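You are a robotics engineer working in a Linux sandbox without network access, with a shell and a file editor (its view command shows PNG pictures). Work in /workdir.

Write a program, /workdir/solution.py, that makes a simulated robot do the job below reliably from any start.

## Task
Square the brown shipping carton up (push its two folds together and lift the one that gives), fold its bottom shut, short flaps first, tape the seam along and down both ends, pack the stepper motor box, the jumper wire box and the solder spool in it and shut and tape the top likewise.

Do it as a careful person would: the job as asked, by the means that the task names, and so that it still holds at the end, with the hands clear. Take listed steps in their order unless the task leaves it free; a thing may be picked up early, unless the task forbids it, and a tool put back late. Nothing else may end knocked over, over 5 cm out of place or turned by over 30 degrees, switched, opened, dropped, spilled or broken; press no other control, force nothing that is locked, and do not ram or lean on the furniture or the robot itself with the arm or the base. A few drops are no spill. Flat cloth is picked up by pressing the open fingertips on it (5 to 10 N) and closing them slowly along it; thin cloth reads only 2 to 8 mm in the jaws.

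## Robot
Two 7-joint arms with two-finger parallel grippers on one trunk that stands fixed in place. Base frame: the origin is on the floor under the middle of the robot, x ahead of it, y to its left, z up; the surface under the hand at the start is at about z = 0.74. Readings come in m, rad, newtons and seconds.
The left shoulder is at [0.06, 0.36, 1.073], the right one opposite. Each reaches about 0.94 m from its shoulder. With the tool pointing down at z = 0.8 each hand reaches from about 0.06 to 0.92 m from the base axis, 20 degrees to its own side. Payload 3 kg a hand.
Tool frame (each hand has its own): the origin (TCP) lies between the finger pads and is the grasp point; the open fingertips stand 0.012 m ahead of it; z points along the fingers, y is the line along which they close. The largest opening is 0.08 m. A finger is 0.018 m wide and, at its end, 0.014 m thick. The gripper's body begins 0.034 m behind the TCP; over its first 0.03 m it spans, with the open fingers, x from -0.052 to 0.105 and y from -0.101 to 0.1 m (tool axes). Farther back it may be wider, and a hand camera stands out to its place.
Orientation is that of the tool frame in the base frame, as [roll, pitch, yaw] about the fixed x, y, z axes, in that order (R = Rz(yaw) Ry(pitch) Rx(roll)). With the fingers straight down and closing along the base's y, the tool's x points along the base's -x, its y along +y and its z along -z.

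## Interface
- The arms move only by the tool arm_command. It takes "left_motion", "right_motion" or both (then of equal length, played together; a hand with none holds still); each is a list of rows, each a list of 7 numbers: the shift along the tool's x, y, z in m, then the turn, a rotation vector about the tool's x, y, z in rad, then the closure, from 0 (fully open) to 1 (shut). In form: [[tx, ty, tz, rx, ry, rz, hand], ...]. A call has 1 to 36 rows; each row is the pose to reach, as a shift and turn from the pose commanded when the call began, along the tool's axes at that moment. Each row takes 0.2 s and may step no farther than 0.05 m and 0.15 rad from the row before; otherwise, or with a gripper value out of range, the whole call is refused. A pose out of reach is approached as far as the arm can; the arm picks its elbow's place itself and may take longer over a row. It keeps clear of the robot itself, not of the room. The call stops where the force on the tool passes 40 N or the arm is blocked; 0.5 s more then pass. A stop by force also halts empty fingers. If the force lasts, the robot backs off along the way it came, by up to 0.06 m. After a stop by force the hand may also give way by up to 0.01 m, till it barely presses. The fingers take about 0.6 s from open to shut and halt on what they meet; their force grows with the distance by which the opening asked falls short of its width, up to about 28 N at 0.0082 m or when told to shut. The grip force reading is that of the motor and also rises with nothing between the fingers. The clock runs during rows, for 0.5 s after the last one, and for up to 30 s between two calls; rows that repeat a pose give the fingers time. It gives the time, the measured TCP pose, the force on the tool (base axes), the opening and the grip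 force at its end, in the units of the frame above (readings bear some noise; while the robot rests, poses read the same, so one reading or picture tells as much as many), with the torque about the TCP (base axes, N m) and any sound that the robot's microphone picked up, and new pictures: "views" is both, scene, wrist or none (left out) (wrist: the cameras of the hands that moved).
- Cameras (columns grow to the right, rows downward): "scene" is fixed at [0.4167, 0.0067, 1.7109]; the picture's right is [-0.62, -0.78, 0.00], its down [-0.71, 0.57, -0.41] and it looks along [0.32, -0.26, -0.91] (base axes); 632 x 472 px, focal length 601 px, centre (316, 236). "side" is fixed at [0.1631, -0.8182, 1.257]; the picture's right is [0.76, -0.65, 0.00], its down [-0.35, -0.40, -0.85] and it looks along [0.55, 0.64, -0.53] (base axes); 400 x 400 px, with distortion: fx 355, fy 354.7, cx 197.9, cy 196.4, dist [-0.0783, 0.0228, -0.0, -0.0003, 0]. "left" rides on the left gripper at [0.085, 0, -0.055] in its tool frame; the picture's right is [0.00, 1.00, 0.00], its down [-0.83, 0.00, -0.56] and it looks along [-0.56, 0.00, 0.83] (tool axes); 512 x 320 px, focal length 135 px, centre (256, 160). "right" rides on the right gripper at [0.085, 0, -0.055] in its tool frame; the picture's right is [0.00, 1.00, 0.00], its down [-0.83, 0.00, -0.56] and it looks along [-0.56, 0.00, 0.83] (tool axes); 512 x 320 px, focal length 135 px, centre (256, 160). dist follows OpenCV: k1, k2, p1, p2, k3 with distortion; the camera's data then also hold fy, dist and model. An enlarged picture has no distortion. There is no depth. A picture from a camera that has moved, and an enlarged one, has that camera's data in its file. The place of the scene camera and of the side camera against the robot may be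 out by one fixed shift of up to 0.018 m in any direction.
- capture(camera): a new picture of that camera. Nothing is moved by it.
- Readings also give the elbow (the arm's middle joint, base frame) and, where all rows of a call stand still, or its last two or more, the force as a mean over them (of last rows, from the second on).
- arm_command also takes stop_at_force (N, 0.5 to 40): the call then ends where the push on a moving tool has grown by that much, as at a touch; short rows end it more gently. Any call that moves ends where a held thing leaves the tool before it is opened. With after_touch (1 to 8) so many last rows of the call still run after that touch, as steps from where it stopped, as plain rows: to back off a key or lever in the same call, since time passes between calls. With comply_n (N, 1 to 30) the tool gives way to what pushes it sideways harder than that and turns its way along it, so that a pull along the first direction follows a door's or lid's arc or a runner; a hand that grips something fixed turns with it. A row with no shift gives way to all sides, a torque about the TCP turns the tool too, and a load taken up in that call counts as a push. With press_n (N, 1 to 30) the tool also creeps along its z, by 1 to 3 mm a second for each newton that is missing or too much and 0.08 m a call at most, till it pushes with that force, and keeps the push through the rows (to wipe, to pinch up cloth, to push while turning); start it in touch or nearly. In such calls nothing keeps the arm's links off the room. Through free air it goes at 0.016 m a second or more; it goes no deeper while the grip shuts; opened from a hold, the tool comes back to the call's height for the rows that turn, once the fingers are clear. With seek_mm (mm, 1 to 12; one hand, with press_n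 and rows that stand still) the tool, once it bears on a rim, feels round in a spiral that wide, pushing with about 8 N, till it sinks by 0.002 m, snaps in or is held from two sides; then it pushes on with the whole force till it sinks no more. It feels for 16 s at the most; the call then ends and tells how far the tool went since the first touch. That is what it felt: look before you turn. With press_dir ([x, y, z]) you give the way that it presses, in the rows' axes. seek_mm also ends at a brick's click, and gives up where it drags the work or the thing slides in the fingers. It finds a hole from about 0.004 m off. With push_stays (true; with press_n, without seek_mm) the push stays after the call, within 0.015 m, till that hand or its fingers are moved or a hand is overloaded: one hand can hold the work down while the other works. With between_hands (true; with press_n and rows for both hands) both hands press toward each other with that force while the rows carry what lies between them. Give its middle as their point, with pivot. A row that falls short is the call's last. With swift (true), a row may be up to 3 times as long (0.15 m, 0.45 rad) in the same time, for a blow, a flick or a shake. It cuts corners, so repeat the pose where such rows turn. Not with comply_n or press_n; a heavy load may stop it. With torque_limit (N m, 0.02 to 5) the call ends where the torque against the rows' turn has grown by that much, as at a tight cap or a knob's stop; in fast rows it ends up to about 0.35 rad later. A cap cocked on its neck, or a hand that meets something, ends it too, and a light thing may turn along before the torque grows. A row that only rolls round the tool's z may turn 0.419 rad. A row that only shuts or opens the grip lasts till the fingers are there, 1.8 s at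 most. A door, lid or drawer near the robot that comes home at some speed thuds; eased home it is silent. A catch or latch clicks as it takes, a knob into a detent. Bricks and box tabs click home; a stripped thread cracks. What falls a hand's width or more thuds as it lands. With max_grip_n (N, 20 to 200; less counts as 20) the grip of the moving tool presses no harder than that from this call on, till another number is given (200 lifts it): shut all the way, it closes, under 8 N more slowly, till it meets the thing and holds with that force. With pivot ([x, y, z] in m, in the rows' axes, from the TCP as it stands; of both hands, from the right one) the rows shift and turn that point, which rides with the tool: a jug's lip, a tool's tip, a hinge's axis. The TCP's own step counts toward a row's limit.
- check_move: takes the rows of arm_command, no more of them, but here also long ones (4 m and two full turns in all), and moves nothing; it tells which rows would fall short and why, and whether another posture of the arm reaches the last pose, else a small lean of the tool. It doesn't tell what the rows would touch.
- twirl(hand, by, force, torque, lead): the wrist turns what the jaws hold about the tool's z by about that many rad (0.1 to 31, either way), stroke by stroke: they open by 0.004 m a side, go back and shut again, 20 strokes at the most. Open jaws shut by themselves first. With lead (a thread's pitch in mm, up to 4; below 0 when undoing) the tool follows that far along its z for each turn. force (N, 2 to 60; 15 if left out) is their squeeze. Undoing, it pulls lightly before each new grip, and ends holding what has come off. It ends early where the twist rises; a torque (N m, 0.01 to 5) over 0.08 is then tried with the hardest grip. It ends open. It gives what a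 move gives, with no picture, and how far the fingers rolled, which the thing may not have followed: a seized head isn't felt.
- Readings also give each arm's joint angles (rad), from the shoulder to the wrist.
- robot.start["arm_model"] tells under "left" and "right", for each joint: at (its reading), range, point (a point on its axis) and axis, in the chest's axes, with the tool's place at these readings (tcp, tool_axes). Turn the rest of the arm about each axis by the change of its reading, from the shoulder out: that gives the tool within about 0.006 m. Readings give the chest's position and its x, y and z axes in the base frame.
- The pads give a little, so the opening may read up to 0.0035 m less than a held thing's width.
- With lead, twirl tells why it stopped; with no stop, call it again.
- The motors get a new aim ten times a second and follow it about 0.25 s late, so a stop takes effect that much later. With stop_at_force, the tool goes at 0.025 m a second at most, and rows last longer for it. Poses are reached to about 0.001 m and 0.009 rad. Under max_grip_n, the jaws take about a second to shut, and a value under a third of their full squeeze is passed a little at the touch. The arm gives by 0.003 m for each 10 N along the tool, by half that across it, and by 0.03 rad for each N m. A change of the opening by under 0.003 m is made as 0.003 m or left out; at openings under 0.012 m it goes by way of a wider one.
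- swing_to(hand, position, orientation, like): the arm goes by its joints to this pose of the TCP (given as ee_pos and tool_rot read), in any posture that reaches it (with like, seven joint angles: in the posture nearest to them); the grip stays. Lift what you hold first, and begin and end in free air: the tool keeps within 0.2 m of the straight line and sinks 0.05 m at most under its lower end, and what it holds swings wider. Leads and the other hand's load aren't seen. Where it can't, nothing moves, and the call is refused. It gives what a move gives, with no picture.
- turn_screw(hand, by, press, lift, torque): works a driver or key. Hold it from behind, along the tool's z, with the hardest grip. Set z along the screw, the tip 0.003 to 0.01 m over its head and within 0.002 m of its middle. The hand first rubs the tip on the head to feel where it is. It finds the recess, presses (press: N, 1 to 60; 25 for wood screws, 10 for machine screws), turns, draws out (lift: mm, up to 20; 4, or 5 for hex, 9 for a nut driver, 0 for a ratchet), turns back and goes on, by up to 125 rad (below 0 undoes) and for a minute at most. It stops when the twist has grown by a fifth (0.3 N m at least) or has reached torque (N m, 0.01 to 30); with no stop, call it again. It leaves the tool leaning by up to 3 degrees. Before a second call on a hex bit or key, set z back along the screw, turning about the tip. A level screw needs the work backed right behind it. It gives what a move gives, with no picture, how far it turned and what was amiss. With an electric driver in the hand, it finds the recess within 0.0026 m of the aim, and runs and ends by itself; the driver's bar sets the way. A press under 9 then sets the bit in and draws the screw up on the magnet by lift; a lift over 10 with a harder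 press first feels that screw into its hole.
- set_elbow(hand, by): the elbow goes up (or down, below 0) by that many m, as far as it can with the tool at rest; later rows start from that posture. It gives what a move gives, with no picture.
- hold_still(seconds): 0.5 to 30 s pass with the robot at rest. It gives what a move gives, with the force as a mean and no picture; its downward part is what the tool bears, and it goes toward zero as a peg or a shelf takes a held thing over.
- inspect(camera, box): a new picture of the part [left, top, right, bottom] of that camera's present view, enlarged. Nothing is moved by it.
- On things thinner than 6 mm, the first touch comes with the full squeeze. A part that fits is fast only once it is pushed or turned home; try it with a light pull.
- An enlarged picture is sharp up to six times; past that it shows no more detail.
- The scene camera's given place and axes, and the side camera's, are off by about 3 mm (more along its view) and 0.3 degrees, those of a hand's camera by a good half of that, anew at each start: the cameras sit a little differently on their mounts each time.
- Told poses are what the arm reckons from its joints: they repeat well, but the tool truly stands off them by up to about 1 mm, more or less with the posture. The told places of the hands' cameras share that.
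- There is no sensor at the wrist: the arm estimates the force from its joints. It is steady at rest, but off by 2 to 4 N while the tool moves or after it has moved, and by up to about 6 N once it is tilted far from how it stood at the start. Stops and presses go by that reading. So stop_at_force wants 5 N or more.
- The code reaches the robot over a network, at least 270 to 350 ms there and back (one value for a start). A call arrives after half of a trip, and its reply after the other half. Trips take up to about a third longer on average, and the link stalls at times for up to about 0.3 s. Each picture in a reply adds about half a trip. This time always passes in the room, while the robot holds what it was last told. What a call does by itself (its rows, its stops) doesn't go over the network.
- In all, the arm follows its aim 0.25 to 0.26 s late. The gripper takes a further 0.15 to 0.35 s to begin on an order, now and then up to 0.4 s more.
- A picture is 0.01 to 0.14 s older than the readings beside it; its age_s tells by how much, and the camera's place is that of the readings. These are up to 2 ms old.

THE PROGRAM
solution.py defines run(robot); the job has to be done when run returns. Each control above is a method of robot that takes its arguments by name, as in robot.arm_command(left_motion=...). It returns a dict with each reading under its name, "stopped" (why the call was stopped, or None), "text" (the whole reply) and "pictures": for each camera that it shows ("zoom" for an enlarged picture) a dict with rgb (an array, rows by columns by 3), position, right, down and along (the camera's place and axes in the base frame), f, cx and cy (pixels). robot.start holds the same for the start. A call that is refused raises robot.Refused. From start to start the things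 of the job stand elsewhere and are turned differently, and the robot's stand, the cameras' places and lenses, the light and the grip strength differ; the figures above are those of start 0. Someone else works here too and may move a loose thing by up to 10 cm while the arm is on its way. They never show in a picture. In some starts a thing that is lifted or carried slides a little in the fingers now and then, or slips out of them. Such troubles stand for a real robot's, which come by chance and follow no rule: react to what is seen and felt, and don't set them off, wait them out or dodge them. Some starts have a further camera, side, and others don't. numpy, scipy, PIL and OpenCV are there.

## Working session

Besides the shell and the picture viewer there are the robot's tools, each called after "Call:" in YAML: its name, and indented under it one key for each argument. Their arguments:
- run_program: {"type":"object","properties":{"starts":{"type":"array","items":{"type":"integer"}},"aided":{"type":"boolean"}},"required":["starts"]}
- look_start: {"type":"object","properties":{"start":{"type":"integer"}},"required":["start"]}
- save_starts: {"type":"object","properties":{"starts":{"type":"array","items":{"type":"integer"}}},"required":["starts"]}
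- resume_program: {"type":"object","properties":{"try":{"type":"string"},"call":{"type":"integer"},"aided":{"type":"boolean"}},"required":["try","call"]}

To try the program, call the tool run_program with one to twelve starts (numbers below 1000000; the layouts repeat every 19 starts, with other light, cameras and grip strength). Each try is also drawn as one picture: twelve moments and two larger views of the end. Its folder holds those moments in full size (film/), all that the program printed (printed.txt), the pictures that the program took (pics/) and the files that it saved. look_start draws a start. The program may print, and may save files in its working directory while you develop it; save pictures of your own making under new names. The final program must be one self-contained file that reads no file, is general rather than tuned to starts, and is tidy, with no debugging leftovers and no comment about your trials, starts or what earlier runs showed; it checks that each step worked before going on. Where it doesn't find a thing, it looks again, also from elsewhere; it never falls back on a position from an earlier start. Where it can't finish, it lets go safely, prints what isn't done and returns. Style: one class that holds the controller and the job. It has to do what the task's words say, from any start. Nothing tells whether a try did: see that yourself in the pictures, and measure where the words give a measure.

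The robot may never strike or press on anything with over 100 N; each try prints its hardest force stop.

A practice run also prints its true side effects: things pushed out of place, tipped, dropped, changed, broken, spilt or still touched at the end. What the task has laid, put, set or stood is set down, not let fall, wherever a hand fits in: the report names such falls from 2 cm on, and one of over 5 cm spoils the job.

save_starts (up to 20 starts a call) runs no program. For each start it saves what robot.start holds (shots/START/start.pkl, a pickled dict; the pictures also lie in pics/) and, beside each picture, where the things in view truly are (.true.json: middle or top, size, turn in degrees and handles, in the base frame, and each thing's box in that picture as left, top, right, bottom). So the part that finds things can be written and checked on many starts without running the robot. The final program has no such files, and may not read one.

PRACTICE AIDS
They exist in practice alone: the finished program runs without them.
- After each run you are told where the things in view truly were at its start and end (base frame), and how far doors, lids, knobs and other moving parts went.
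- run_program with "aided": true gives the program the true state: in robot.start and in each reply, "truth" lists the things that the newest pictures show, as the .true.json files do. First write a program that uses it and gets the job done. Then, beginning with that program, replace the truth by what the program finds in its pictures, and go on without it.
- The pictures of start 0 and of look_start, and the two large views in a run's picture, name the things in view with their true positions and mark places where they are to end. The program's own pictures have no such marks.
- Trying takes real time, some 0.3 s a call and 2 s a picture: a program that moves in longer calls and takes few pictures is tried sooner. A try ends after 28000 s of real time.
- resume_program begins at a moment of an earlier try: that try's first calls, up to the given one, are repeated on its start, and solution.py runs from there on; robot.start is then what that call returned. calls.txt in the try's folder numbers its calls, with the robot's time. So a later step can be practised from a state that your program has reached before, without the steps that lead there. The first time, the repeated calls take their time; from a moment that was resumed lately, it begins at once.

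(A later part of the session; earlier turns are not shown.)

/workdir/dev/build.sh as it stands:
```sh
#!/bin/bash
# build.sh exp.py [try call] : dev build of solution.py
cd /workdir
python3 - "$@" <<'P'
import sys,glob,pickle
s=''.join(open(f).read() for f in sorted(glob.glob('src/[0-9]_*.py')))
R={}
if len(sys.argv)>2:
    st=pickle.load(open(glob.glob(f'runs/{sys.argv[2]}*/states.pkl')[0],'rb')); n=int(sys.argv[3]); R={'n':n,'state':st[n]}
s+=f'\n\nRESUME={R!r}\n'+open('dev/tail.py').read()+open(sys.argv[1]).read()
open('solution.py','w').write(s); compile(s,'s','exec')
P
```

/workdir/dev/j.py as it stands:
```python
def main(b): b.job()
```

```bash
cd /workdir; cat src/5_items.py; dev/build.sh dev/j.py; cat dev/brief.py | head -40
```

```text
    # ------------------------------------------------------------------ the things to pack

    def things_besides(self, name):
        return [(*self.items[other], SIZES[other]) for other in self.items if other != name]

    def best_grasp(self, name, boxes, lean):
        """The left hand's easiest (yaw, lean) on a thing, or None."""
        place, yaw = self.items[name]
        room, yaw = max((ease('left', place + grip_height(name), yaw + turn, lean, boxes)
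                         - abs(wrap(yaw + turn + 70)) / 1e5, yaw + turn) for turn in range(0, 360, SYMMETRY[name]))
        return (yaw, lean) if room > 0 else None

    def packing_grasp(self, name, ignored=None):
        """The grasp with which a thing can be packed when its turn has come, or None."""
        later = list(STACK)[list(STACK).index(name) + 1:]
        boxes = [(*self.items[other], SIZES[other]) for other in later if other in self.items and other != ignored]
        return self.best_grasp(name, boxes + OPEN_CARTON, STACK[name][2])

    def room_aside(self, name, places, yaw):
        """How far a thing at these places is from where the carton is turned about and worked on."""
        points = outline(name, places, yaw)
        lane = np.array([0.5, 0, TABLE]), 0, (0.36 if name == STEPPER else 0.28, 1, 0.1)
        turning = np.linalg.norm(points - STATION, axis=-1) - 0.148
        return np.min([turning] + [distance(points, box) for box in [lane] + self.flat_lane], axis=(0, -1))

    def in_the_way(self):
        """The things that lie where the carton needs room, or where they can't be taken up for packing."""
        return [name for name in STACK
                if self.room_aside(name, *self.items[name]) < 0.002 or not self.best_grasp(name, OPEN_CARTON, STACK[name][2])]

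    def best_spot(self, name, boxes, lean, aside):
        """(merit, place, yaw) of a free spot where a thing can be set down with this lean and is easy to pack from."""
        order = list(STACK)
        leaving = self.in_the_way() if aside else []
        later = [(*self.items[other], SIZES[other]) for other in order[order.index(name) + 1:]
                 if other in self.items and other not in leaving]
        hands = [(self.items[other][0] + grip_height(other), down(*self.packing_grasp(other, name)))
                 for other in order[:order.index(name)] if other in self.items and self.packing_grasp(other, name)]
        best = -np.inf, None, None
        for yaw in range(-195, 31, 15):
            places = spots_to_pack_from(name, yaw)
            needed = np.minimum(ease('left', places + grip_height(name), yaw, lean, boxes),
                                np.min([distance(outline(name, places, yaw), box) for box in boxes], axis=(0, -1)) - 0.008)
            if aside:
                needed = np.minimum(needed, self.room_aside(name, places, yaw) - 0.006)
            places, needed = places[needed > 0], needed[needed > 0]
            wanted = np.min([ease('left', places + grip_height(name), yaw, STACK[name][2], later + OPEN_CARTON)]
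                            + [2 * hand_clearance(point - places, axes, [(0 * Z, yaw, SIZES[name])]) - 0.004
                               for point, axes in hands], axis=0)
            merit = (np.minimum(needed, 0.012) + np.clip(wanted, -0.02, 0.012) + 0.02 * (wanted > 0.004)
                     - np.linalg.norm(places[:, :2] - PARKING[name], axis=1) / 8)
            best = max([best, *((value, place, yaw) for value, place in zip(merit, places))], key=lambda spot: spot[0])
        return best

    def plan_shift(self, name, carton, aside):
        """A move that carries the named thing, or one that hinders its grasp, to a good spot; or None."""
        apart = {other: np.linalg.norm(self.items[other][0] - self.items[name][0]) for other in self.items}
        for mover in sorted(apart, key=apart.get):
            rest = [(*self.items[other], SIZES[other]) for other in self.items if other not in (name, mover)] + carton
            boxes = self.things_besides(mover) + carton
            grasps = filter(None, (self.best_grasp(mover, boxes, lean) for lean in LEANS))
            if apart[mover] < 0.16 and any(self.best_grasp(name, rest, lean) for lean in LEANS):
                plans = [(*self.best_spot(mover, boxes, grasp[1], aside), grasp) for grasp in grasps]
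                _, place, yaw, grasp = max(plans, key=lambda plan: plan[0], default=(None,) * 4)
                if place is not None and (mover == name or np.linalg.norm(place - self.items[mover][0]) > 0.025):
                    return (mover, (place, self.items[mover][1] + yaw - grasp[0]),
                            partial(self.shift_item, mover, grasp, (place, yaw), boxes))
        return None

    def plan_slide(self, name, carton):
        """A move that draws a thing that can't be gripped where it lies to an easier place; or None."""
        (place, yaw), boxes = self.items[name], self.things_besides(name) + carton
        shifts = np.array([rot(Z, way) @ X * length for way in range(0, 360, 15) for length in (0.03, 0.06, 0.09, 0.12)])
        shifts = shifts[(place + shifts)[:, 1] < max(place[1], 0.21) + 0.001]
        tracks = place + shifts[:, None] * np.linspace(0.2, 1, 5)[:, None]
        room = np.min([distance(outline(name, tracks, yaw), box) for box in boxes], axis=(0, 2, 3))
        gain = np.max([ease('left', place + shifts + grip_height(name), yaw + turn, lean, boxes)
                       for turn, lean in product(range(0, 360, SYMMETRY[name]), (0, 25))], axis=0)
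        shift = shifts[np.argmax(np.minimum(room, 0.005) * 20 + gain - np.linalg.norm(shifts, axis=1) / 50)]
        point = place + unit(shift) * 0.012 + Z * SIZES[name][2]
        merit, *pose = max(
            (ease(hand, point + Z * TIP + np.outer([0, 1], shift), turn, lean, boxes, 0.1).min() - lean / 1e4
             - 0.01 * (hand == 'right'), hand, turn, lean) for hand, turn, lean in product(SIDES, range(0, 360, 15), (0, 20, 35, 45)))
        return (name, (place + shift, yaw), partial(self.slide_item, name, point, shift, *pose)) if merit > -0.018 else None

    def make_way(self, waiting, carton, aside):
        """Plans moves, each (thing, its new pose, action), until no thing is waiting any more, and makes the first."""
        items, plans = self.items, []
        for order in permutations(waiting()):
            self.items, moves = dict(items), []
            while (names := [name for name in (*order, *STACK) if name in waiting()]) and len(moves) < 7:
                move = self.plan_shift(names[0], carton, aside) or self.plan_slide(names[0], carton)
                if not move:
                    break
                moves.append(move)
                self.items[move[0]] = move[1]
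            plans += [(bool(names), len(moves), moves[0])] if moves else []
            if not names and len(moves) <= len(order):
                break
        self.items = items
        if not plans:
            raise RuntimeError('a thing to pack is out of reach')
        name, pose, action = min(plans, key=lambda plan: plan[:2])[2]
        action()
        self.items[name] = pose

    def slide_item(self, name, point, shift, hand, yaw, lean):
        """Presses a hand's fingertips on a point of a thing and draws it over the table."""
        press = touching(point, Z, down(yaw, lean), 0.85) - Z * 0.003
        self.move_hand(hand, self.turning(hand, press + Z * 0.2, yaw, lean) + [(press + Z * 0.07, None, 0.85)])
        self.expect(name, *self.items[name])
        self.confirm([hand])
        self.move_hand(hand, [(press + Z * 0.012, None, None, 0.07), (press, None, None, 0.015),
                              (press + shift, None, None, 0.05), (press + shift + Z * 0.2,)])

    def take_item(self, name, yaw, lean):
        """Looks at a thing from close by, grips it and lifts it a little."""
        place, first = self.items[name]
        self.move(left=self.turning('left', np.r_[place[:2], CARRY_HEIGHT], yaw, lean)
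                  + [(place + grip_height(name) + Z * 0.065, None, 0)])
        (x, y, seen), sure = self.measure(partial(placed, HUES[name]), (*place[:2], first), first_steps(name), ['left'])
        turn = wrap(seen - first, SYMMETRY[name])
        if sure < 0.45 or np.hypot(x - place[0], y - place[1]) > 0.012 or abs(turn) > 10:
            raise RuntimeError(f'the {name} has been moved')
        self.items[name] = np.array([x, y, TABLE]), seen
        tcp = self.items[name][0] + grip_height(name)
        self.move(left=[(tcp + Z * 0.065, down(yaw + turn, lean)), (tcp + Z * 0.03,), (tcp, None, None, 0.06)])
        self.taken = tcp, yaw + turn, lean
        self.seize('left', 20)
        self.carry('left', [(tcp + Z * 0.02, None, None, 0.05)])

    def set_down(self, tcp):
        """Lowers the thing in the left hand until it stands, and lets go of it."""
        self.move(left=(tcp - Z * 0.006,), speed=0.02, stop_at_force=6, may_stop=True)
        self.release('left', 0)
        self.move(left=[self.shifted('left', Z * 0.03) + (None, None, 0.08), (np.r_[tcp[:2], CARRY_HEIGHT],)])

    def put_item_back(self):
        tcp, yaw, lean = self.taken
        above = np.r_[self.aim['left'][0][:2], CARRY_HEIGHT]
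        self.carry('left', [(above,)] + self.turning('left', np.r_[tcp[:2], CARRY_HEIGHT], yaw, lean, lean, above)
                   + [(tcp + Z * 0.02, None, None, 0.1)])
        self.set_down(tcp)

    def shift_item(self, name, grasp, spot, boxes):
        """Carries a thing to a spot, no higher than it has to."""
        self.take_item(name, *grasp)
        start, end = self.items[name][0], spot[0]
        track = np.linspace(start, end, 30)
        in_line = [box[2][2] for box in boxes if distance(track, box).min() < 0.13]
        lift = grip_height(name) + Z * (max(in_line, default=0) + 0.018)
        self.carry('left', [(start + lift,)] + self.turning('left', end + lift, spot[1], grasp[1], grasp[1], start + lift)
                   + [(end + grip_height(name) + Z * 0.015, None, None, 0.1)])
        self.set_down(end + grip_height(name))

    def lower_into(self, name):
        """Carries the thing in the left hand into the carton."""
        across, floor, lean = STACK[name]
        centre, yaw = self.carton
        above = np.r_[self.aim['left'][0][:2], CARRY_HEIGHT]
        tcp = centre + rot(Z, yaw) @ Y * across + Z * floor + grip_height(name)
        self.carry('left', [(above,)] + self.turning('left', np.r_[tcp[:2], CARRY_HEIGHT], yaw - 90, lean, lean, above))
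        self.carry('left', [(tcp + Z * 0.07, None, None, 0.15), (tcp + Z * 0.025, None, None, 0.04)])
        self.set_down(tcp)

    def lies_inside(self, name):
        """Looks down into the carton and tells whether the thing is in its place there."""
        across, floor, lean = STACK[name]
        centre, yaw = self.carton
        place = centre + rot(Z, yaw) @ Y * across
        self.move(left=self.turning('left', np.r_[place[:2], CARRY_HEIGHT], yaw - 90, lean))
        guesses = [(*place[:2], yaw + turn) for turn in range(0, 360, 90)]
        return self.measure(partial(placed, HUES[name], height=floor), guesses, first_steps(name), ['left'])[1] > 0.45
"""brief.py runs... [-a]: stage lines, troubles and odd measurements"""
import sys,glob,re
al='-a' in sys.argv
for d in [d for a in sys.argv[1:] if a[0]!='-' for d in sorted(glob.glob(f'/workdir/runs/{a}' if 'start' in a else f'/workdir/runs/{a}_*'))]:
    print('#####',d.split('/')[-1]); o=[]; tb=False
    L=open(d+'/log.txt').read().split('\n')
    for l in L:
        if l.startswith('=='): o.append('\n'+re.sub(r'== (\d+) .* @',r'[\1]@',l)); continue
        if l.startswith('#'):
            if re.search('stopped|LIM|leant|reach|REFUSED',l) and not re.search('set_down.*as much as',l): o.append('\n  '+re.sub(r' \(the readings.*|; the commanded.*|the force on the tool passed its limit','',l)[:200])
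            continue
        m=re.match(r'   ([ms])(\d+) (.*?)q(\d+) ',l)
        if m:
            e=re.search(r'err~?\((.*?),(.*?),(.*?)\)',l); q=int(m[4]); dd=re.search(r' d(\d+)',l); cart=re.search('standing|lying',l)
            odd=q<(65 if 'conf' in l and cart else 50 if 'solder' in l else 70 if re.search('stepper|jumper|tape g',l) else 86) or (m[1]=='m' and e and 'lying' not in l and (max(abs(float(e[1])),abs(float(e[2])))>(4.5 if 'conf' not in l else 6) or abs(float(e[3]))>2.5)) or 'tilt' in l
            if odd or al and cart: o.append('\n'+l[:130])
            continue
        if l.startswith('   PEEK') and not al or re.match(r'\s+(~|\^|File)|Traceback',l) or l.startswith('    '): continue
        if l: o.append('\n'+l.replace('Starting over, since ','').replace('a move was cut short ','')[:110])
    print(''.join(o).replace('\n[',' [').strip())
```

Call:
run_program:
  starts: [1,4,12,13,14,15,16,17,18]
  aided: true

```text
start 1: the program ran to its end; ended at 350 s after 200 calls; force stops 1, the hardest at 57 N; side effects: spares carton front bottom is still touched; spares carton back bottom is still touched; pressed on the robot itself with the arm or base; picture: runs/070_start1/film.png
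truly, at the start (base frame, m): stepper motor box middle [0.751, -0.094, 0.764], turned 139.0 degrees; brown shipping carton inside top [0.529, -0.103, 0.818], turned 160.0 degrees; jumper wire box middle [0.696, 0.024, 0.755], turned 73.0 degrees; solder spool middle [0.505, 0.133, 0.755], turned -120.0 degrees; brown shipping carton left top flap middle [0.518, -0.237, 0.748], turned to 0.0 degrees (shut 90.0, open 0.0); brown shipping carton front top flap middle [0.484, -0.229, 0.742], turned to 0.0 degrees (shut 90.0, open 0.0); brown shipping carton left wall middle [0.547, -0.157, 0.748], turned to 2.0 degrees (shut 90.0, open 0.0); brown shipping carton back top flap middle [0.343, -0.178, 0.751], turned to 0.0 degrees (shut 90.0, open 0.0); brown shipping carton back bottom flap middle [0.402, -0.011, 0.751], turned to 0.0 degrees (shut 90.0, open 0.0); brown shipping carton front bottom flap middle [0.543, -0.061, 0.742], turned to 0.0 degrees (shut 90.0, open 0.0); brown shipping carton right top flap middle [0.311, -0.163, 0.744], turned to -0.0 degrees (shut 90.0, open 0.0); brown shipping carton left bottom flap middle [0.575, -0.077, 0.748], turned to 0.0 degrees (shut 90.0, open 0.0); brown shipping carton back wall middle [0.372, -0.095, 0.751], turned to 178.0 degrees (shut 90.0, open 0.0); red tape gun middle [0.636, -0.584, 0.769], turned 12.0 degrees; purple resistor block middle [0.612, 0.468, 0.765], turned -90.0 degrees; brown shipping carton right bottom flap middle [0.368, -0.003, 0.744], turned to -0.0 degrees (shut 90.0, open 0.0)
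truly, at the end (base frame, m): brown shipping carton middle [0.543, 0.058, 0.888], turned -144.0 degrees; stepper motor box middle [0.756, 0.093, 0.764], turned 138.0 degrees; brown shipping carton inside top [0.586, -0.009, 0.925], turned -144.0 degrees; jumper wire box middle [0.779, 0.199, 0.755], turned 89.0 degrees; solder spool middle [0.682, 0.2, 0.755], turned -60.0 degrees; brown shipping carton left bottom flap middle [0.68, 0.061, 0.904], turned to 164.9 degrees (shut 90.0, open 0.0); brown shipping carton left wall middle [0.687, 0.069, 0.896], turned to 99.2 degrees (shut 90.0, open 0.0); brown shipping carton right bottom flap middle [0.513, -0.055, 0.881], turned to 164.9 degrees (shut 90.0, open 0.0); brown shipping carton right wall middle [0.507, -0.061, 0.87], turned to 99.2 degrees (shut 90.0, open 0.0); brown shipping carton back wall middle [0.651, -0.05, 0.878], turned to 80.8 degrees (shut 90.0, open 0.0); brown shipping carton back bottom flap middle [0.657, -0.074, 0.961], turned to -25.0 degrees (shut 90.0, open 0.0); brown shipping carton front bottom flap middle [0.536, 0.05, 0.976], turned to -7.4 degrees (shut 90.0, open 0.0); brown shipping carton left top flap middle [0.691, 0.08, 0.812], turned to 0.9 degrees (shut 90.0, open 0.0); brown shipping carton back top flap middle [0.655, -0.037, 0.79], turned to 0.7 degrees (shut 90.0, open 0.0); brown shipping carton front top flap middle [0.546, 0.071, 0.8], turned to -0.8 degrees (shut 90.0, open 0.0); brown shipping carton right top flap middle [0.511, -0.049, 0.785], turned to -0.0 degrees (shut 90.0, open 0.0)
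truly, parts that move: brown shipping carton left top flap turns from 90 (shut) to 0 (open) degrees: 0 at the start, 0 to 1 on the way, 0.9 at the end; brown shipping carton front top flap turns from 90 (shut) to 0 (open) degrees: 0 at the start, -0.8 to 0.2 on the way, -0.8 at the end; brown shipping carton left wall turns from 90 (shut) to 0 (open) degrees: 2 at the start, 2 to 131.6 on the way, 99.2 at the end; brown shipping carton back top flap turns from 90 (shut) to 0 (open) degrees: 0 at the start, 0 to 1.5 on the way, 0.7 at the end; brown shipping carton back bottom flap turns from 90 (shut) to 0 (open) degrees: 0 at the start, -35.2 to 0.5 on the way, -25 at the end; brown shipping carton front bottom flap turns from 90 (shut) to 0 (open) degrees: 0 at the start, -11 to 0.1 on the way, -7.4 at the end; brown shipping carton right top flap turns from 90 (shut) to 0 (open) degrees: -0 at the start, -0.1 to -0 on the way, -0 at the end; brown shipping carton left bottom flap turns from 90 (shut) to 0 (open) degrees: 0 at the start, 0 to 168.1 on the way, 164.9 at the end

start 4: the program ran to its end; ended at 752 s after 445 calls; force stops 0; side effects: none; picture: runs/070_start4/film.png
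truly, at the start (base frame, m): stepper motor box middle [0.614, -0.011, 0.764], turned 23.0 degrees; brown shipping carton inside top [0.509, -0.232, 0.818], turned -142.0 degrees; jumper wire box middle [0.736, -0.026, 0.755], turned 52.0 degrees; solder spool middle [0.616, 0.077, 0.755], turned -127.0 degrees; brown shipping carton front top flap middle [0.592, -0.337, 0.742], turned to 0.0 degrees (shut 90.0, open 0.0); brown shipping carton left top flap middle [0.617, -0.312, 0.748], turned to 0.0 degrees (shut 90.0, open 0.0); brown shipping carton back top flap middle [0.474, -0.43, 0.751], turned to 0.0 degrees (shut 90.0, open 0.0); brown shipping carton left wall middle [0.564, -0.245, 0.748], turned to 2.0 degrees (shut 90.0, open 0.0); brown shipping carton back wall middle [0.419, -0.36, 0.751], turned to 178.0 degrees (shut 90.0, open 0.0); brown shipping carton left bottom flap middle [0.512, -0.179, 0.748], turned to 0.0 degrees (shut 90.0, open 0.0); brown shipping carton front bottom flap middle [0.482, -0.197, 0.742], turned to 0.0 degrees (shut 90.0, open 0.0); brown shipping carton back bottom flap middle [0.364, -0.29, 0.751], turned to 0.0 degrees (shut 90.0, open 0.0); brown shipping carton right bottom flap middle [0.339, -0.315, 0.744], turned to -0.0 degrees (shut 90.0, open 0.0); red tape gun middle [0.663, -0.665, 0.769], turned 20.0 degrees; purple resistor block middle [0.612, 0.418, 0.765], turned -90.0 degrees; leaflet middle [0.936, -0.28, 0.873], turned -90.0 degrees
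truly, at the end (base frame, m): brown shipping carton middle [0.549, 0.031, 0.792], turned 22.0 degrees; stepper motor box middle [0.596, -0.068, 0.798], turned 22.0 degrees; brown shipping carton inside top [0.578, -0.04, 0.748], turned 22.0 degrees; jumper wire box middle [0.58, -0.03, 0.759], turned -158.0 degrees; solder spool middle [0.572, -0.011, 0.789], turned 122.0 degrees; brown shipping carton left top flap middle [0.512, -0.065, 0.838], turned to 91.0 degrees (shut 90.0, open 0.0); brown shipping carton front top flap middle [0.563, -0.004, 0.843], turned to 90.3 degrees (shut 90.0, open 0.0); brown shipping carton back top flap middle [0.598, -0.074, 0.843], turned to 90.4 degrees (shut 90.0, open 0.0); brown shipping carton left wall middle [0.477, -0.081, 0.792], turned to 87.5 degrees (shut 90.0, open 0.0); purple resistor block middle [0.612, 0.418, 0.765], turned -90.0 degrees; brown shipping carton back wall middle [0.612, -0.109, 0.792], turned to 92.5 degrees (shut 90.0, open 0.0); brown shipping carton right top flap middle [0.65, -0.013, 0.837], turned to 93.7 degrees (shut 90.0, open 0.0); transistor block middle [0.612, 0.47, 0.766], turned -90.0 degrees; blue resistor block middle [0.682, 0.418, 0.765], turned -90.0 degrees; brown shipping carton left bottom flap middle [0.512, -0.065, 0.746], turned to 89.8 degrees (shut 90.0, open 0.0); brown shipping carton front bottom flap middle [0.563, -0.004, 0.742], turned to 90.1 degrees (shut 90.0, open 0.0)
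truly, parts that move: brown shipping carton front top flap turns from 90 (shut) to 0 (open) degrees: 0 at the start, -110 to 90.3 on the way, 90.3 at the end; brown shipping carton left top flap turns from 90 (shut) to 0 (open) degrees: 0 at the start, 0 to 153 on the way, 91 at the end; brown shipping carton back top flap turns from 90 (shut) to 0 (open) degrees: 0 at the start, -109.9 to 90.4 on the way, 90.4 at the end; brown shipping carton left wall turns from 90 (shut) to 0 (open) degrees: 2 at the start, 2 to 131.9 on the way, 87.5 at the end; brown shipping carton back wall turns from 90 (shut) to 0 (open) degrees: 178 at the start, 48.1 to 178 on the way, 92.5 at the end; brown shipping carton left bottom flap turns from 90 (shut) to 0 (open) degrees: 0 at the start, 0 to 155.5 on the way, 89.8 at the end; brown shipping carton front bottom flap turns from 90 (shut) to 0 (open) degrees: 0 at the start, -4.1 to 90.4 on the way, 90.1 at the end; brown shipping carton back bottom flap turns from 90 (shut) to 0 (open) degrees: 0 at the start, -11.6 to 90.4 on the way, 90.1 at the end

start 12: the program ran to its end; ended at 225 s after 138 calls; force stops 0; side effects: none; picture: runs/070_start12/film.png
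truly, at the start (base frame, m): stepper motor box middle [0.558, -0.126, 0.764], turned -50.0 degrees; brown shipping carton inside top [0.625, -0.247, 0.818], turned -155.0 degrees; jumper wire box middle [0.604, 0.088, 0.755], turned -10.0 degrees; solder spool middle [0.702, -0.045, 0.755], turned 175.0 degrees; brown shipping carton back top flap middle [0.544, -0.431, 0.751], turned to 0.0 degrees (shut 90.0, open 0.0); brown shipping carton back wall middle [0.507, -0.35, 0.751], turned to 178.0 degrees (shut 90.0, open 0.0); brown shipping carton front top flap middle [0.681, -0.368, 0.742], turned to 0.0 degrees (shut 90.0, open 0.0); brown shipping carton left top flap middle [0.711, -0.35, 0.748], turned to 0.0 degrees (shut 90.0, open 0.0); brown shipping carton left wall middle [0.676, -0.273, 0.748], turned to 2.0 degrees (shut 90.0, open 0.0); brown shipping carton back bottom flap middle [0.47, -0.27, 0.751], turned to 0.0 degrees (shut 90.0, open 0.0); brown shipping carton right bottom flap middle [0.44, -0.288, 0.744], turned to -0.0 degrees (shut 90.0, open 0.0); brown shipping carton front bottom flap middle [0.607, -0.207, 0.742], turned to 0.0 degrees (shut 90.0, open 0.0); brown shipping carton left bottom flap middle [0.64, -0.196, 0.748], turned to 0.0 degrees (shut 90.0, open 0.0); red tape gun middle [0.611, -0.648, 0.769], turned -11.0 degrees; leaflet middle [0.926, -0.257, 0.873], turned -93.0 degrees; purple resistor block middle [0.662, 0.368, 0.765], turned -90.0 degrees
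truly, at the end (base frame, m): brown shipping carton middle [0.644, -0.288, 0.742], turned -155.0 degrees; stepper motor box middle [0.558, -0.126, 0.764], turned -50.0 degrees; brown shipping carton inside top [0.625, -0.247, 0.818], turned -155.0 degrees; jumper wire box middle [0.777, 0.2, 0.755], turned -90.0 degrees; solder spool middle [0.682, 0.21, 0.755], turned -69.0 degrees; brown shipping carton left bottom flap middle [0.64, -0.196, 0.748], turned to 0.0 degrees (shut 90.0, open 0.0); brown shipping carton front bottom flap middle [0.607, -0.207, 0.742], turned to 0.0 degrees (shut 90.0, open 0.0); brown shipping carton back bottom flap middle [0.47, -0.27, 0.751], turned to 0.0 degrees (shut 90.0, open 0.0); brown shipping carton left wall middle [0.676, -0.273, 0.748], turned to 2.0 degrees (shut 90.0, open 0.0); brown shipping carton right bottom flap middle [0.44, -0.288, 0.744], turned to -0.0 degrees (shut 90.0, open 0.0); brown shipping carton back wall middle [0.507, -0.35, 0.751], turned to 178.0 degrees (shut 90.0, open 0.0); brown shipping carton left top flap middle [0.711, -0.35, 0.748], turned to 0.0 degrees (shut 90.0, open 0.0); brown shipping carton back top flap middle [0.544, -0.431, 0.751], turned to 0.0 degrees (shut 90.0, open 0.0); brown shipping carton front top flap middle [0.681, -0.368, 0.742], turned to 0.0 degrees (shut 90.0, open 0.0); leaflet middle [0.926, -0.257, 0.873], turned -93.0 degrees
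truly, parts that move: brown shipping carton back top flap turns from 90 (shut) to 0 (open) degrees: 0 at the start, 0 to 0 on the way, 0 at the end; brown shipping carton back wall turns from 90 (shut) to 0 (open) degrees: 178 at the start, 178 to 178 on the way, 178 at the end; brown shipping carton front top flap turns from 90 (shut) to 0 (open) degrees: 0 at the start, 0 to 0 on the way, 0 at the end; brown shipping carton left top flap turns from 90 (shut) to 0 (open) degrees: 0 at the start, 0 to 0 on the way, 0 at the end; brown shipping carton left wall turns from 90 (shut) to 0 (open) degrees: 2 at the start, 2 to 2 on the way, 2 at the end; brown shipping carton back bottom flap turns from 90 (shut) to 0 (open) degrees: 0 at the start, 0 to 0 on the way, 0 at the end; brown shipping carton right bottom flap turns from 90 (shut) to 0 (open) degrees: -0 at the start, -0 to -0 on the way, -0 at the end; brown shipping carton front bottom flap turns from 90 (shut) to 0 (open) degrees: 0 at the start, 0 to 0 on the way, 0 at the end

start 13: the program ran to its end; ended at 743 s after 407 calls; force stops 0; side effects: none; picture: runs/070_start13/film.png
truly, at the start (base frame, m): stepper motor box middle [0.535, 0.171, 0.764], turned -141.0 degrees; brown shipping carton inside top [0.508, -0.042, 0.818], turned -147.0 degrees; jumper wire box middle [0.862, 0.075, 0.755], turned 3.0 degrees; solder spool middle [0.669, 0.208, 0.755], turned 8.0 degrees; brown shipping carton left top flap middle [0.607, -0.132, 0.748], turned to 0.0 degrees (shut 90.0, open 0.0); brown shipping carton front top flap middle [0.58, -0.154, 0.742], turned to 0.0 degrees (shut 90.0, open 0.0); brown shipping carton back top flap middle [0.453, -0.235, 0.751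], turned to 0.0 degrees (shut 90.0, open 0.0); brown shipping carton left wall middle [0.561, -0.061, 0.748], turned to 2.0 degrees (shut 90.0, open 0.0); brown shipping carton left bottom flap middle [0.516, 0.011, 0.748], turned to 0.0 degrees (shut 90.0, open 0.0); brown shipping carton back wall middle [0.405, -0.16, 0.751], turned to 178.0 degrees (shut 90.0, open 0.0); brown shipping carton front bottom flap middle [0.484, -0.005, 0.742], turned to 0.0 degrees (shut 90.0, open 0.0); brown shipping carton back bottom flap middle [0.358, -0.085, 0.751], turned to 0.0 degrees (shut 90.0, open 0.0); brown shipping carton right bottom flap middle [0.33, -0.107, 0.744], turned to -0.0 degrees (shut 90.0, open 0.0); purple resistor block middle [0.662, 0.468, 0.765], turned -90.0 degrees; leaflet middle [0.952, -0.238, 0.873], turned -87.0 degrees; blue resistor block middle [0.732, 0.468, 0.765], turned -90.0 degrees
truly, at the end (base frame, m): brown shipping carton middle [0.549, 0.028, 0.792], turned 22.0 degrees; stepper motor box middle [0.593, -0.066, 0.798], turned -158.0 degrees; brown shipping carton inside top [0.578, -0.043, 0.748], turned 22.0 degrees; jumper wire box middle [0.58, -0.034, 0.759], turned 22.0 degrees; solder spool middle [0.57, -0.011, 0.789], turned -55.0 degrees; brown shipping carton left top flap middle [0.512, -0.068, 0.839], turned to 90.0 degrees (shut 90.0, open 0.0); brown shipping carton front top flap middle [0.563, -0.007, 0.843], turned to 90.3 degrees (shut 90.0, open 0.0); brown shipping carton back top flap middle [0.598, -0.076, 0.843], turned to 90.3 degrees (shut 90.0, open 0.0); brown shipping carton left wall middle [0.477, -0.084, 0.792], turned to 87.5 degrees (shut 90.0, open 0.0); brown shipping carton back wall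 middle [0.613, -0.112, 0.792], turned to 92.5 degrees (shut 90.0, open 0.0); brown shipping carton right top flap middle [0.65, -0.015, 0.837], turned to 93.8 degrees (shut 90.0, open 0.0); brown shipping carton left bottom flap middle [0.512, -0.068, 0.746], turned to 90.2 degrees (shut 90.0, open 0.0); purple resistor block middle [0.662, 0.468, 0.765], turned -90.0 degrees; brown shipping carton front bottom flap middle [0.563, -0.007, 0.742], turned to 90.1 degrees (shut 90.0, open 0.0); brown shipping carton right wall middle [0.684, 0.001, 0.792], turned to 87.5 degrees (shut 90.0, open 0.0); brown shipping carton back bottom flap middle [0.598, -0.076, 0.742], turned to 90.1 degrees (shut 90.0, open 0.0)
truly, parts that move: brown shipping carton left top flap turns from 90 (shut) to 0 (open) degrees: 0 at the start, 0 to 151.1 on the way, 90 at the end; brown shipping carton front top flap turns from 90 (shut) to 0 (open) degrees: 0 at the start, -110.2 to 90.3 on the way, 90.3 at the end; brown shipping carton back top flap turns from 90 (shut) to 0 (open) degrees: 0 at the start, -109.8 to 90.3 on the way, 90.3 at the end; brown shipping carton left wall turns from 90 (shut) to 0 (open) degrees: 2 at the start, 2 to 131.5 on the way, 87.5 at the end; brown shipping carton left bottom flap turns from 90 (shut) to 0 (open) degrees: 0 at the start, 0 to 156.2 on the way, 90.2 at the end; brown shipping carton back wall turns from 90 (shut) to 0 (open) degrees: 178 at the start, 48.5 to 178 on the way, 92.5 at the end; brown shipping carton front bottom flap turns from 90 (shut) to 0 (open) degrees: 0 at the start, -2.8 to 90.4 on the way, 90.1 at the end; brown shipping carton back bottom flap turns from 90 (shut) to 0 (open) degrees: 0 at the start, -12.5 to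 90.4 on the way, 90.1 at the end

start 14: the program ran to its end; ended at 180 s after 121 calls; force stops 0; side effects: none; picture: runs/070_start14/film.png
truly, at the start (base frame, m): brown shipping carton middle [0.579, -0.296, 0.742], turned -138.0 degrees; stepper motor box middle [0.578, -0.057, 0.764], turned 132.0 degrees; brown shipping carton inside top [0.549, -0.263, 0.818], turned -138.0 degrees; jumper wire box middle [0.704, 0.034, 0.755], turned -46.0 degrees; solder spool middle [0.488, -0.085, 0.755], turned -142.0 degrees; brown shipping carton back wall middle [0.467, -0.396, 0.751], turned to 178.0 degrees (shut 90.0, open 0.0); brown shipping carton back top flap middle [0.526, -0.462, 0.751], turned to 0.0 degrees (shut 90.0, open 0.0); brown shipping carton front top flap middle [0.638, -0.363, 0.742], turned to 0.0 degrees (shut 90.0, open 0.0); brown shipping carton left wall middle [0.605, -0.273, 0.748], turned to 2.0 degrees (shut 90.0, open 0.0); brown shipping carton back bottom flap middle [0.408, -0.329, 0.751], turned to 0.0 degrees (shut 90.0, open 0.0); brown shipping carton left top flap middle [0.662, -0.336, 0.748], turned to 0.0 degrees (shut 90.0, open 0.0); brown shipping carton right bottom flap middle [0.384, -0.355, 0.744], turned to -0.0 degrees (shut 90.0, open 0.0); brown shipping carton front bottom flap middle [0.52, -0.23, 0.742], turned to 0.0 degrees (shut 90.0, open 0.0); brown shipping carton left bottom flap middle [0.549, -0.209, 0.748], turned to 0.0 degrees (shut 90.0, open 0.0); red tape gun middle [0.64, -0.638, 0.769], turned 27.0 degrees
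truly, at the end (base frame, m): brown shipping carton middle [0.579, -0.296, 0.742], turned -138.0 degrees; stepper motor box middle [0.578, -0.057, 0.764], turned 132.0 degrees; brown shipping carton inside top [0.549, -0.263, 0.818], turned -138.0 degrees; jumper wire box middle [0.78, 0.2, 0.755], turned -90.0 degrees; solder spool middle [0.488, -0.085, 0.755], turned -142.0 degrees; brown shipping carton left bottom flap middle [0.549, -0.209, 0.748], turned to 0.0 degrees (shut 90.0, open 0.0); brown shipping carton front bottom flap middle [0.52, -0.23, 0.742], turned to 0.0 degrees (shut 90.0, open 0.0); brown shipping carton left wall middle [0.605, -0.273, 0.748], turned to 2.0 degrees (shut 90.0, open 0.0); brown shipping carton back bottom flap middle [0.408, -0.329, 0.751], turned to 0.0 degrees (shut 90.0, open 0.0); brown shipping carton back wall middle [0.467, -0.396, 0.751], turned to 178.0 degrees (shut 90.0, open 0.0); brown shipping carton right bottom flap middle [0.384, -0.355, 0.744], turned to -0.0 degrees (shut 90.0, open 0.0); brown shipping carton back top flap middle [0.526, -0.462, 0.751], turned to 0.0 degrees (shut 90.0, open 0.0); brown shipping carton left top flap middle [0.662, -0.336, 0.748], turned to 0.0 degrees (shut 90.0, open 0.0); brown shipping carton front top flap middle [0.638, -0.363, 0.742], turned to 0.0 degrees (shut 90.0, open 0.0)
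truly, parts that move: brown shipping carton back wall turns from 90 (shut) to 0 (open) degrees: 178 at the start, 178 to 178 on the way, 178 at the end; brown shipping carton back top flap turns from 90 (shut) to 0 (open) degrees: 0 at the start, 0 to 0 on the way, 0 at the end; brown shipping carton front top flap turns from 90 (shut) to 0 (open) degrees: 0 at the start, 0 to 0 on the way, 0 at the end; brown shipping carton left wall turns from 90 (shut) to 0 (open) degrees: 2 at the start, 2 to 2 on the way, 2 at the end; brown shipping carton back bottom flap turns from 90 (shut) to 0 (open) degrees: 0 at the start, 0 to 0 on the way, 0 at the end; brown shipping carton left top flap turns from 90 (shut) to 0 (open) degrees: 0 at the start, 0 to 0 on the way, 0 at the end; brown shipping carton right bottom flap turns from 90 (shut) to 0 (open) degrees: -0 at the start, -0 to -0 on the way, -0 at the end; brown shipping carton front bottom flap turns from 90 (shut) to 0 (open) degrees: 0 at the start, 0 to 0 on the way, 0 at the end

start 15: the program ran to its end; ended at 784 s after 453 calls; force stops 0; side effects: none; picture: runs/070_start15/film.png
truly, at the start (base frame, m): brown shipping carton middle [0.542, -0.204, 0.742], turned -74.0 degrees; stepper motor box middle [0.635, 0.158, 0.764], turned -79.0 degrees; brown shipping carton inside top [0.499, -0.216, 0.818], turned -74.0 degrees; jumper wire box middle [0.645, 0.017, 0.755], turned -30.0 degrees; solder spool middle [0.536, 0.077, 0.755], turned 81.0 degrees; brown shipping carton back bottom flap middle [0.497, -0.372, 0.751], turned to 0.0 degrees (shut 90.0, open 0.0); brown shipping carton back wall middle [0.583, -0.348, 0.751], turned to 178.0 degrees (shut 90.0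, open 0.0); brown shipping carton back top flap middle [0.668, -0.324, 0.751], turned to 0.0 degrees (shut 90.0, open 0.0); brown shipping carton front bottom flap middle [0.457, -0.227, 0.742], turned to 0.0 degrees (shut 90.0, open 0.0); brown shipping carton left bottom flap middle [0.451, -0.193, 0.748], turned to 0.0 degrees (shut 90.0, open 0.0); brown shipping carton left wall middle [0.533, -0.17, 0.748], turned to 2.0 degrees (shut 90.0, open 0.0); brown shipping carton front top flap middle [0.628, -0.18, 0.742], turned to 0.0 degrees (shut 90.0, open 0.0); brown shipping carton left top flap middle [0.614, -0.147, 0.748], turned to 0.0 degrees (shut 90.0, open 0.0); red tape gun middle [0.66, -0.563, 0.769], turned -13.0 degrees; purple resistor block middle [0.612, 0.468, 0.765], turned -90.0 degrees; blue resistor block middle [0.682, 0.468, 0.765], turned -90.0 degrees
truly, at the end (base frame, m): brown shipping carton middle [0.549, 0.033, 0.792], turned 22.0 degrees; stepper motor box middle [0.594, -0.064, 0.798], turned -68.0 degrees; brown shipping carton inside top [0.578, -0.038, 0.748], turned 22.0 degrees; jumper wire box middle [0.579, -0.026, 0.759], turned 23.0 degrees; solder spool middle [0.57, -0.004, 0.789], turned 144.0 degrees; brown shipping carton front top flap middle [0.563, -0.003, 0.843], turned to 90.3 degrees (shut 90.0, open 0.0); brown shipping carton left top flap middle [0.512, -0.063, 0.838], turned to 91.4 degrees (shut 90.0, open 0.0); brown shipping carton back top flap middle [0.598, -0.072, 0.843], turned to 90.4 degrees (shut 90.0, open 0.0); brown shipping carton left wall middle [0.477, -0.079, 0.792], turned to 87.5 degrees (shut 90.0, open 0.0); brown shipping carton back wall middle [0.612, -0.107, 0.792], turned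 to 92.5 degrees (shut 90.0, open 0.0); brown shipping carton right top flap middle [0.65, -0.011, 0.836], turned to 94.8 degrees (shut 90.0, open 0.0); purple resistor block middle [0.612, 0.468, 0.765], turned -90.0 degrees; brown shipping carton left bottom flap middle [0.512, -0.063, 0.745], turned to 89.8 degrees (shut 90.0, open 0.0); brown shipping carton front bottom flap middle [0.563, -0.003, 0.742], turned to 90.1 degrees (shut 90.0, open 0.0); transistor block middle [0.612, 0.52, 0.766], turned -90.0 degrees; brown shipping carton right wall middle [0.685, 0.004, 0.792], turned to 87.5 degrees (shut 90.0, open 0.0)
truly, parts that move: brown shipping carton back bottom flap turns from 90 (shut) to 0 (open) degrees: 0 at the start, -9.9 to 90.4 on the way, 90.1 at the end; brown shipping carton back wall turns from 90 (shut) to 0 (open) degrees: 178 at the start, 48.9 to 178 on the way, 92.5 at the end; brown shipping carton back top flap turns from 90 (shut) to 0 (open) degrees: 0 at the start, -110.2 to 90.4 on the way, 90.4 at the end; brown shipping carton front bottom flap turns from 90 (shut) to 0 (open) degrees: 0 at the start, -6.5 to 90.4 on the way, 90.1 at the end; brown shipping carton left bottom flap turns from 90 (shut) to 0 (open) degrees: 0 at the start, 0 to 154.3 on the way, 89.8 at the end; brown shipping carton left wall turns from 90 (shut) to 0 (open) degrees: 2 at the start, 2 to 131.1 on the way, 87.5 at the end; brown shipping carton front top flap turns from 90 (shut) to 0 (open) degrees: 0 at the start, -110.2 to 90.4 on the way, 90.3 at the end; brown shipping carton left top flap turns from 90 (shut) to 0 (open) degrees: 0 at the start, 0 to 153.6 on the way, 91.4 at the end

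start 16: the program ran to its end; ended at 951 s after 509 calls; force stops 0; side effects: none; picture: runs/070_start16/film.png
truly, at the start (base frame, m): brown shipping carton middle [0.681, -0.16, 0.742], turned -80.0 degrees; stepper motor box middle [0.925, 0.18, 0.764], turned 6.0 degrees; brown shipping carton inside top [0.637, -0.168, 0.818], turned -80.0 degrees; jumper wire box middle [0.548, 0.119, 0.755], turned -176.0 degrees; solder spool middle [0.813, 0.147, 0.755], turned 143.0 degrees; brown shipping carton front bottom flap middle [0.594, -0.176, 0.742], turned to 0.0 degrees (shut 90.0, open 0.0); brown shipping carton left bottom flap middle [0.591, -0.141, 0.748], turned to 0.0 degrees (shut 90.0, open 0.0); brown shipping carton back bottom flap middle [0.62, -0.324, 0.751], turned to 0.0 degrees (shut 90.0, open 0.0); brown shipping carton left wall middle [0.675, -0.126, 0.748], turned to 2.0 degrees (shut 90.0, open 0.0); brown shipping carton back wall middle [0.708, -0.308, 0.751], turned to 178.0 degrees (shut 90.0, open 0.0); brown shipping carton left top flap middle [0.758, -0.111, 0.748], turned to 0.0 degrees (shut 90.0, open 0.0); brown shipping carton front top flap middle [0.769, -0.145, 0.742], turned to 0.0 degrees (shut 90.0, open 0.0); brown shipping carton back top flap middle [0.795, -0.292, 0.751], turned to 0.0 degrees (shut 90.0, open 0.0); purple resistor block middle [0.712, 0.468, 0.765], turned -90.0 degrees; leaflet middle [0.972, -0.175, 0.873], turned -75.0 degrees
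truly, at the end (base frame, m): brown shipping carton middle [0.548, 0.027, 0.792], turned 22.0 degrees; stepper motor box middle [0.592, -0.071, 0.798], turned 112.0 degrees; brown shipping carton inside top [0.577, -0.044, 0.748], turned 22.0 degrees; jumper wire box middle [0.576, -0.034, 0.759], turned -158.0 degrees; solder spool middle [0.568, -0.013, 0.789], turned 109.0 degrees; brown shipping carton left top flap middle [0.511, -0.069, 0.838], turned to 91.6 degrees (shut 90.0, open 0.0); brown shipping carton front top flap middle [0.562, -0.008, 0.843], turned to 90.3 degrees (shut 90.0, open 0.0); brown shipping carton back top flap middle [0.597, -0.077, 0.843], turned to 90.4 degrees (shut 90.0, open 0.0); brown shipping carton left wall middle [0.476, -0.085, 0.792], turned to 87.4 degrees (shut 90.0, open 0.0); brown shipping carton back wall middle [0.612, -0.112, 0.792], turned to 92.6 degrees (shut 90.0, open 0.0); brown shipping carton right top flap middle [0.648, -0.016, 0.836], turned to 94.0 degrees (shut 90.0, open 0.0); brown shipping carton left bottom flap middle [0.511, -0.069, 0.746], turned to 90.9 degrees (shut 90.0, open 0.0); brown shipping carton front bottom flap middle [0.562, -0.008, 0.742], turned to 90.1 degrees (shut 90.0, open 0.0); brown shipping carton right wall middle [0.683, 0.0, 0.792], turned to 87.4 degrees (shut 90.0, open 0.0); brown shipping carton back bottom flap middle [0.597, -0.077, 0.742], turned to 90.1 degrees (shut 90.0, open 0.0)
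truly, parts that move: brown shipping carton front bottom flap turns from 90 (shut) to 0 (open) degrees: 0 at the start, -2.7 to 90.5 on the way, 90.1 at the end; brown shipping carton left bottom flap turns from 90 (shut) to 0 (open) degrees: 0 at the start, 0 to 157.3 on the way, 90.9 at the end; brown shipping carton back bottom flap turns from 90 (shut) to 0 (open) degrees: 0 at the start, -11.2 to 90.5 on the way, 90.1 at the end; brown shipping carton left wall turns from 90 (shut) to 0 (open) degrees: 2 at the start, 2 to 131.4 on the way, 87.4 at the end; brown shipping carton back wall turns from 90 (shut) to 0 (open) degrees: 178 at the start, 48.6 to 178 on the way, 92.6 at the end; brown shipping carton left top flap turns from 90 (shut) to 0 (open) degrees: 0 at the start, 0 to 153.7 on the way, 91.6 at the end; brown shipping carton front top flap turns from 90 (shut) to 0 (open) degrees: 0 at the start, -110.5 to 90.4 on the way, 90.3 at the end; brown shipping carton back top flap turns from 90 (shut) to 0 (open) degrees: 0 at the start, -109.6 to 90.4 on the way, 90.4 at the end

start 17: the program ran to its end; ended at 760 s after 453 calls; force stops 0; side effects: none; picture: runs/070_start17/film.png
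truly, at the start (base frame, m): stepper motor box middle [0.527, -0.049, 0.764], turned 114.0 degrees; brown shipping carton inside top [0.615, -0.199, 0.818], turned 171.0 degrees; jumper wire box middle [0.681, 0.1, 0.755], turned 141.0 degrees; solder spool middle [0.484, 0.15, 0.755], turned -101.0 degrees; brown shipping carton back top flap middle [0.445, -0.306, 0.751], turned to 0.0 degrees (shut 90.0, open 0.0); brown shipping carton back wall middle [0.459, -0.218, 0.751], turned to 178.0 degrees (shut 90.0, open 0.0); brown shipping carton front top flap middle [0.593, -0.33, 0.742], turned to 0.0 degrees (shut 90.0, open 0.0); brown shipping carton left top flap middle [0.628, -0.332, 0.748], turned to 0.0 degrees (shut 90.0, open 0.0); brown shipping carton left wall middle [0.642, -0.248, 0.748], turned to 2.0 degrees (shut 90.0, open 0.0); brown shipping carton back bottom flap middle [0.474, -0.131, 0.751], turned to 0.0 degrees (shut 90.0, open 0.0); brown shipping carton right bottom flap middle [0.438, -0.129, 0.744], turned to -0.0 degrees (shut 90.0, open 0.0); brown shipping carton front bottom flap middle [0.622, -0.155, 0.742], turned to 0.0 degrees (shut 90.0, open 0.0); brown shipping carton left bottom flap middle [0.656, -0.165, 0.748], turned to 0.0 degrees (shut 90.0, open 0.0); red tape gun middle [0.697, -0.571, 0.769], turned 12.0 degrees
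truly, at the end (base frame, m): brown shipping carton middle [0.552, 0.033, 0.792], turned 19.0 degrees; stepper motor box middle [0.59, -0.068, 0.798], turned 110.0 degrees; brown shipping carton inside top [0.577, -0.04, 0.748], turned 19.0 degrees; jumper wire box middle [0.577, -0.032, 0.759], turned -160.0 degrees; solder spool middle [0.567, -0.007, 0.789], turned -106.0 degrees; brown shipping carton front top flap middle [0.564, -0.003, 0.843], turned to 90.3 degrees (shut 90.0, open 0.0); brown shipping carton left top flap middle [0.509, -0.061, 0.838], turned to 91.9 degrees (shut 90.0, open 0.0); brown shipping carton back top flap middle [0.595, -0.074, 0.843], turned to 90.4 degrees (shut 90.0, open 0.0); brown shipping carton left wall middle [0.474, -0.075, 0.792], turned to 87.5 degrees (shut 90.0, open 0.0); brown shipping carton back wall middle [0.608, -0.11, 0.792], turned to 92.5 degrees (shut 90.0, open 0.0); brown shipping carton right top flap middle [0.65, -0.016, 0.836], turned to 94.2 degrees (shut 90.0, open 0.0); purple resistor block middle [0.612, 0.468, 0.765], turned -90.0 degrees; brown shipping carton left bottom flap middle [0.51, -0.061, 0.746], turned to 89.8 degrees (shut 90.0, open 0.0); brown shipping carton front bottom flap middle [0.564, -0.003, 0.742], turned to 90.1 degrees (shut 90.0, open 0.0); transistor block middle [0.612, 0.52, 0.766], turned -90.0 degrees; blue resistor block middle [0.682, 0.468, 0.765], turned -90.0 degrees
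truly, parts that move: brown shipping carton back top flap turns from 90 (shut) to 0 (open) degrees: 0 at the start, -109.7 to 90.4 on the way, 90.4 at the end; brown shipping carton back wall turns from 90 (shut) to 0 (open) degrees: 178 at the start, 48.7 to 178 on the way, 92.5 at the end; brown shipping carton front top flap turns from 90 (shut) to 0 (open) degrees: 0 at the start, -110 to 90.4 on the way, 90.3 at the end; brown shipping carton left top flap turns from 90 (shut) to 0 (open) degrees: 0 at the start, 0 to 154.3 on the way, 91.9 at the end; brown shipping carton left wall turns from 90 (shut) to 0 (open) degrees: 2 at the start, 2 to 131.3 on the way, 87.5 at the end; brown shipping carton back bottom flap turns from 90 (shut) to 0 (open) degrees: 0 at the start, -11.4 to 90.5 on the way, 90.1 at the end; brown shipping carton right bottom flap turns from 90 (shut) to 0 (open) degrees: -0 at the start, -0.1 to 160.1 on the way, 92.4 at the end; brown shipping carton front bottom flap turns from 90 (shut) to 0 (open) degrees: 0 at the start, -4.3 to 90.5 on the way, 90.1 at the end

start 18: the program ran to its end; ended at 761 s after 417 calls; force stops 0; side effects: none; picture: runs/070_start18/film.png
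truly, at the start (base frame, m): brown shipping carton middle [0.525, -0.254, 0.742], turned -110.0 degrees; stepper motor box middle [0.562, 0.021, 0.764], turned 120.0 degrees; brown shipping carton inside top [0.483, -0.238, 0.818], turned -110.0 degrees; jumper wire box middle [0.696, -0.115, 0.755], turned -89.0 degrees; solder spool middle [0.684, 0.006, 0.755], turned 174.0 degrees; brown shipping carton back wall middle [0.474, -0.394, 0.751], turned to 178.0 degrees (shut 90.0, open 0.0); brown shipping carton back bottom flap middle [0.39, -0.364, 0.751], turned to 0.0 degrees (shut 90.0, open 0.0); brown shipping carton front bottom flap middle [0.442, -0.223, 0.742], turned to 0.0 degrees (shut 90.0, open 0.0); brown shipping carton left wall middle [0.537, -0.221, 0.748], turned to 2.0 degrees (shut 90.0, open 0.0); brown shipping carton right bottom flap middle [0.382, -0.398, 0.744], turned to -0.0 degrees (shut 90.0, open 0.0); brown shipping carton back top flap middle [0.557, -0.425, 0.751], turned to 0.0 degrees (shut 90.0, open 0.0); brown shipping carton left bottom flap middle [0.458, -0.192, 0.748], turned to 0.0 degrees (shut 90.0, open 0.0); brown shipping carton front top flap middle [0.609, -0.284, 0.742], turned to 0.0 degrees (shut 90.0, open 0.0); brown shipping carton left top flap middle [0.617, -0.25, 0.748], turned to 0.0 degrees (shut 90.0, open 0.0); blue resistor block middle [0.682, 0.368, 0.765], turned -90.0 degrees; purple resistor block middle [0.612, 0.368, 0.765], turned -90.0 degrees
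truly, at the end (base frame, m): brown shipping carton middle [0.548, 0.033, 0.792], turned 21.0 degrees; stepper motor box middle [0.592, -0.066, 0.798], turned 113.0 degrees; brown shipping carton inside top [0.576, -0.039, 0.748], turned 21.0 degrees; jumper wire box middle [0.578, -0.031, 0.759], turned 22.0 degrees; solder spool middle [0.568, -0.006, 0.789], turned -114.0 degrees; brown shipping carton front top flap middle [0.562, -0.003, 0.843], turned to 90.3 degrees (shut 90.0, open 0.0); brown shipping carton left top flap middle [0.51, -0.063, 0.838], turned to 91.6 degrees (shut 90.0, open 0.0); purple resistor block middle [0.612, 0.368, 0.765], turned -90.0 degrees; brown shipping carton back top flap middle [0.596, -0.073, 0.843], turned to 90.4 degrees (shut 90.0, open 0.0); brown shipping carton left wall middle [0.475, -0.078, 0.792], turned to 87.4 degrees (shut 90.0, open 0.0); transistor block middle [0.612, 0.42, 0.766], turned -90.0 degrees; brown shipping carton back wall middle [0.61, -0.108, 0.792], turned to 92.6 degrees (shut 90.0, open 0.0); blue resistor block middle [0.682, 0.368, 0.765], turned -90.0 degrees; brown shipping carton right top flap middle [0.648, -0.013, 0.837], turned to 93.9 degrees (shut 90.0, open 0.0); block holder middle [0.647, 0.42, 0.748], turned -90.0 degrees; capacitor block middle [0.682, 0.42, 0.766], turned -90.0 degrees
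truly, parts that move: brown shipping carton back wall turns from 90 (shut) to 0 (open) degrees: 178 at the start, 49.5 to 178 on the way, 92.6 at the end; brown shipping carton back bottom flap turns from 90 (shut) to 0 (open) degrees: 0 at the start, -10.1 to 90.4 on the way, 90 at the end; brown shipping carton front bottom flap turns from 90 (shut) to 0 (open) degrees: 0 at the start, -6.2 to 90.4 on the way, 90 at the end; brown shipping carton left wall turns from 90 (shut) to 0 (open) degrees: 2 at the start, 2 to 130.5 on the way, 87.4 at the end; brown shipping carton right bottom flap turns from 90 (shut) to 0 (open) degrees: -0 at the start, -0.1 to 156.6 on the way, 90.5 at the end; brown shipping carton back top flap turns from 90 (shut) to 0 (open) degrees: 0 at the start, -109.1 to 90.4 on the way, 90.4 at the end; brown shipping carton left bottom flap turns from 90 (shut) to 0 (open) degrees: 0 at the start, -0.2 to 155.2 on the way, 89.9 at the end; brown shipping carton front top flap turns from 90 (shut) to 0 (open) degrees: 0 at the start, -109.9 to 90.4 on the way, 90.3 at the end
```

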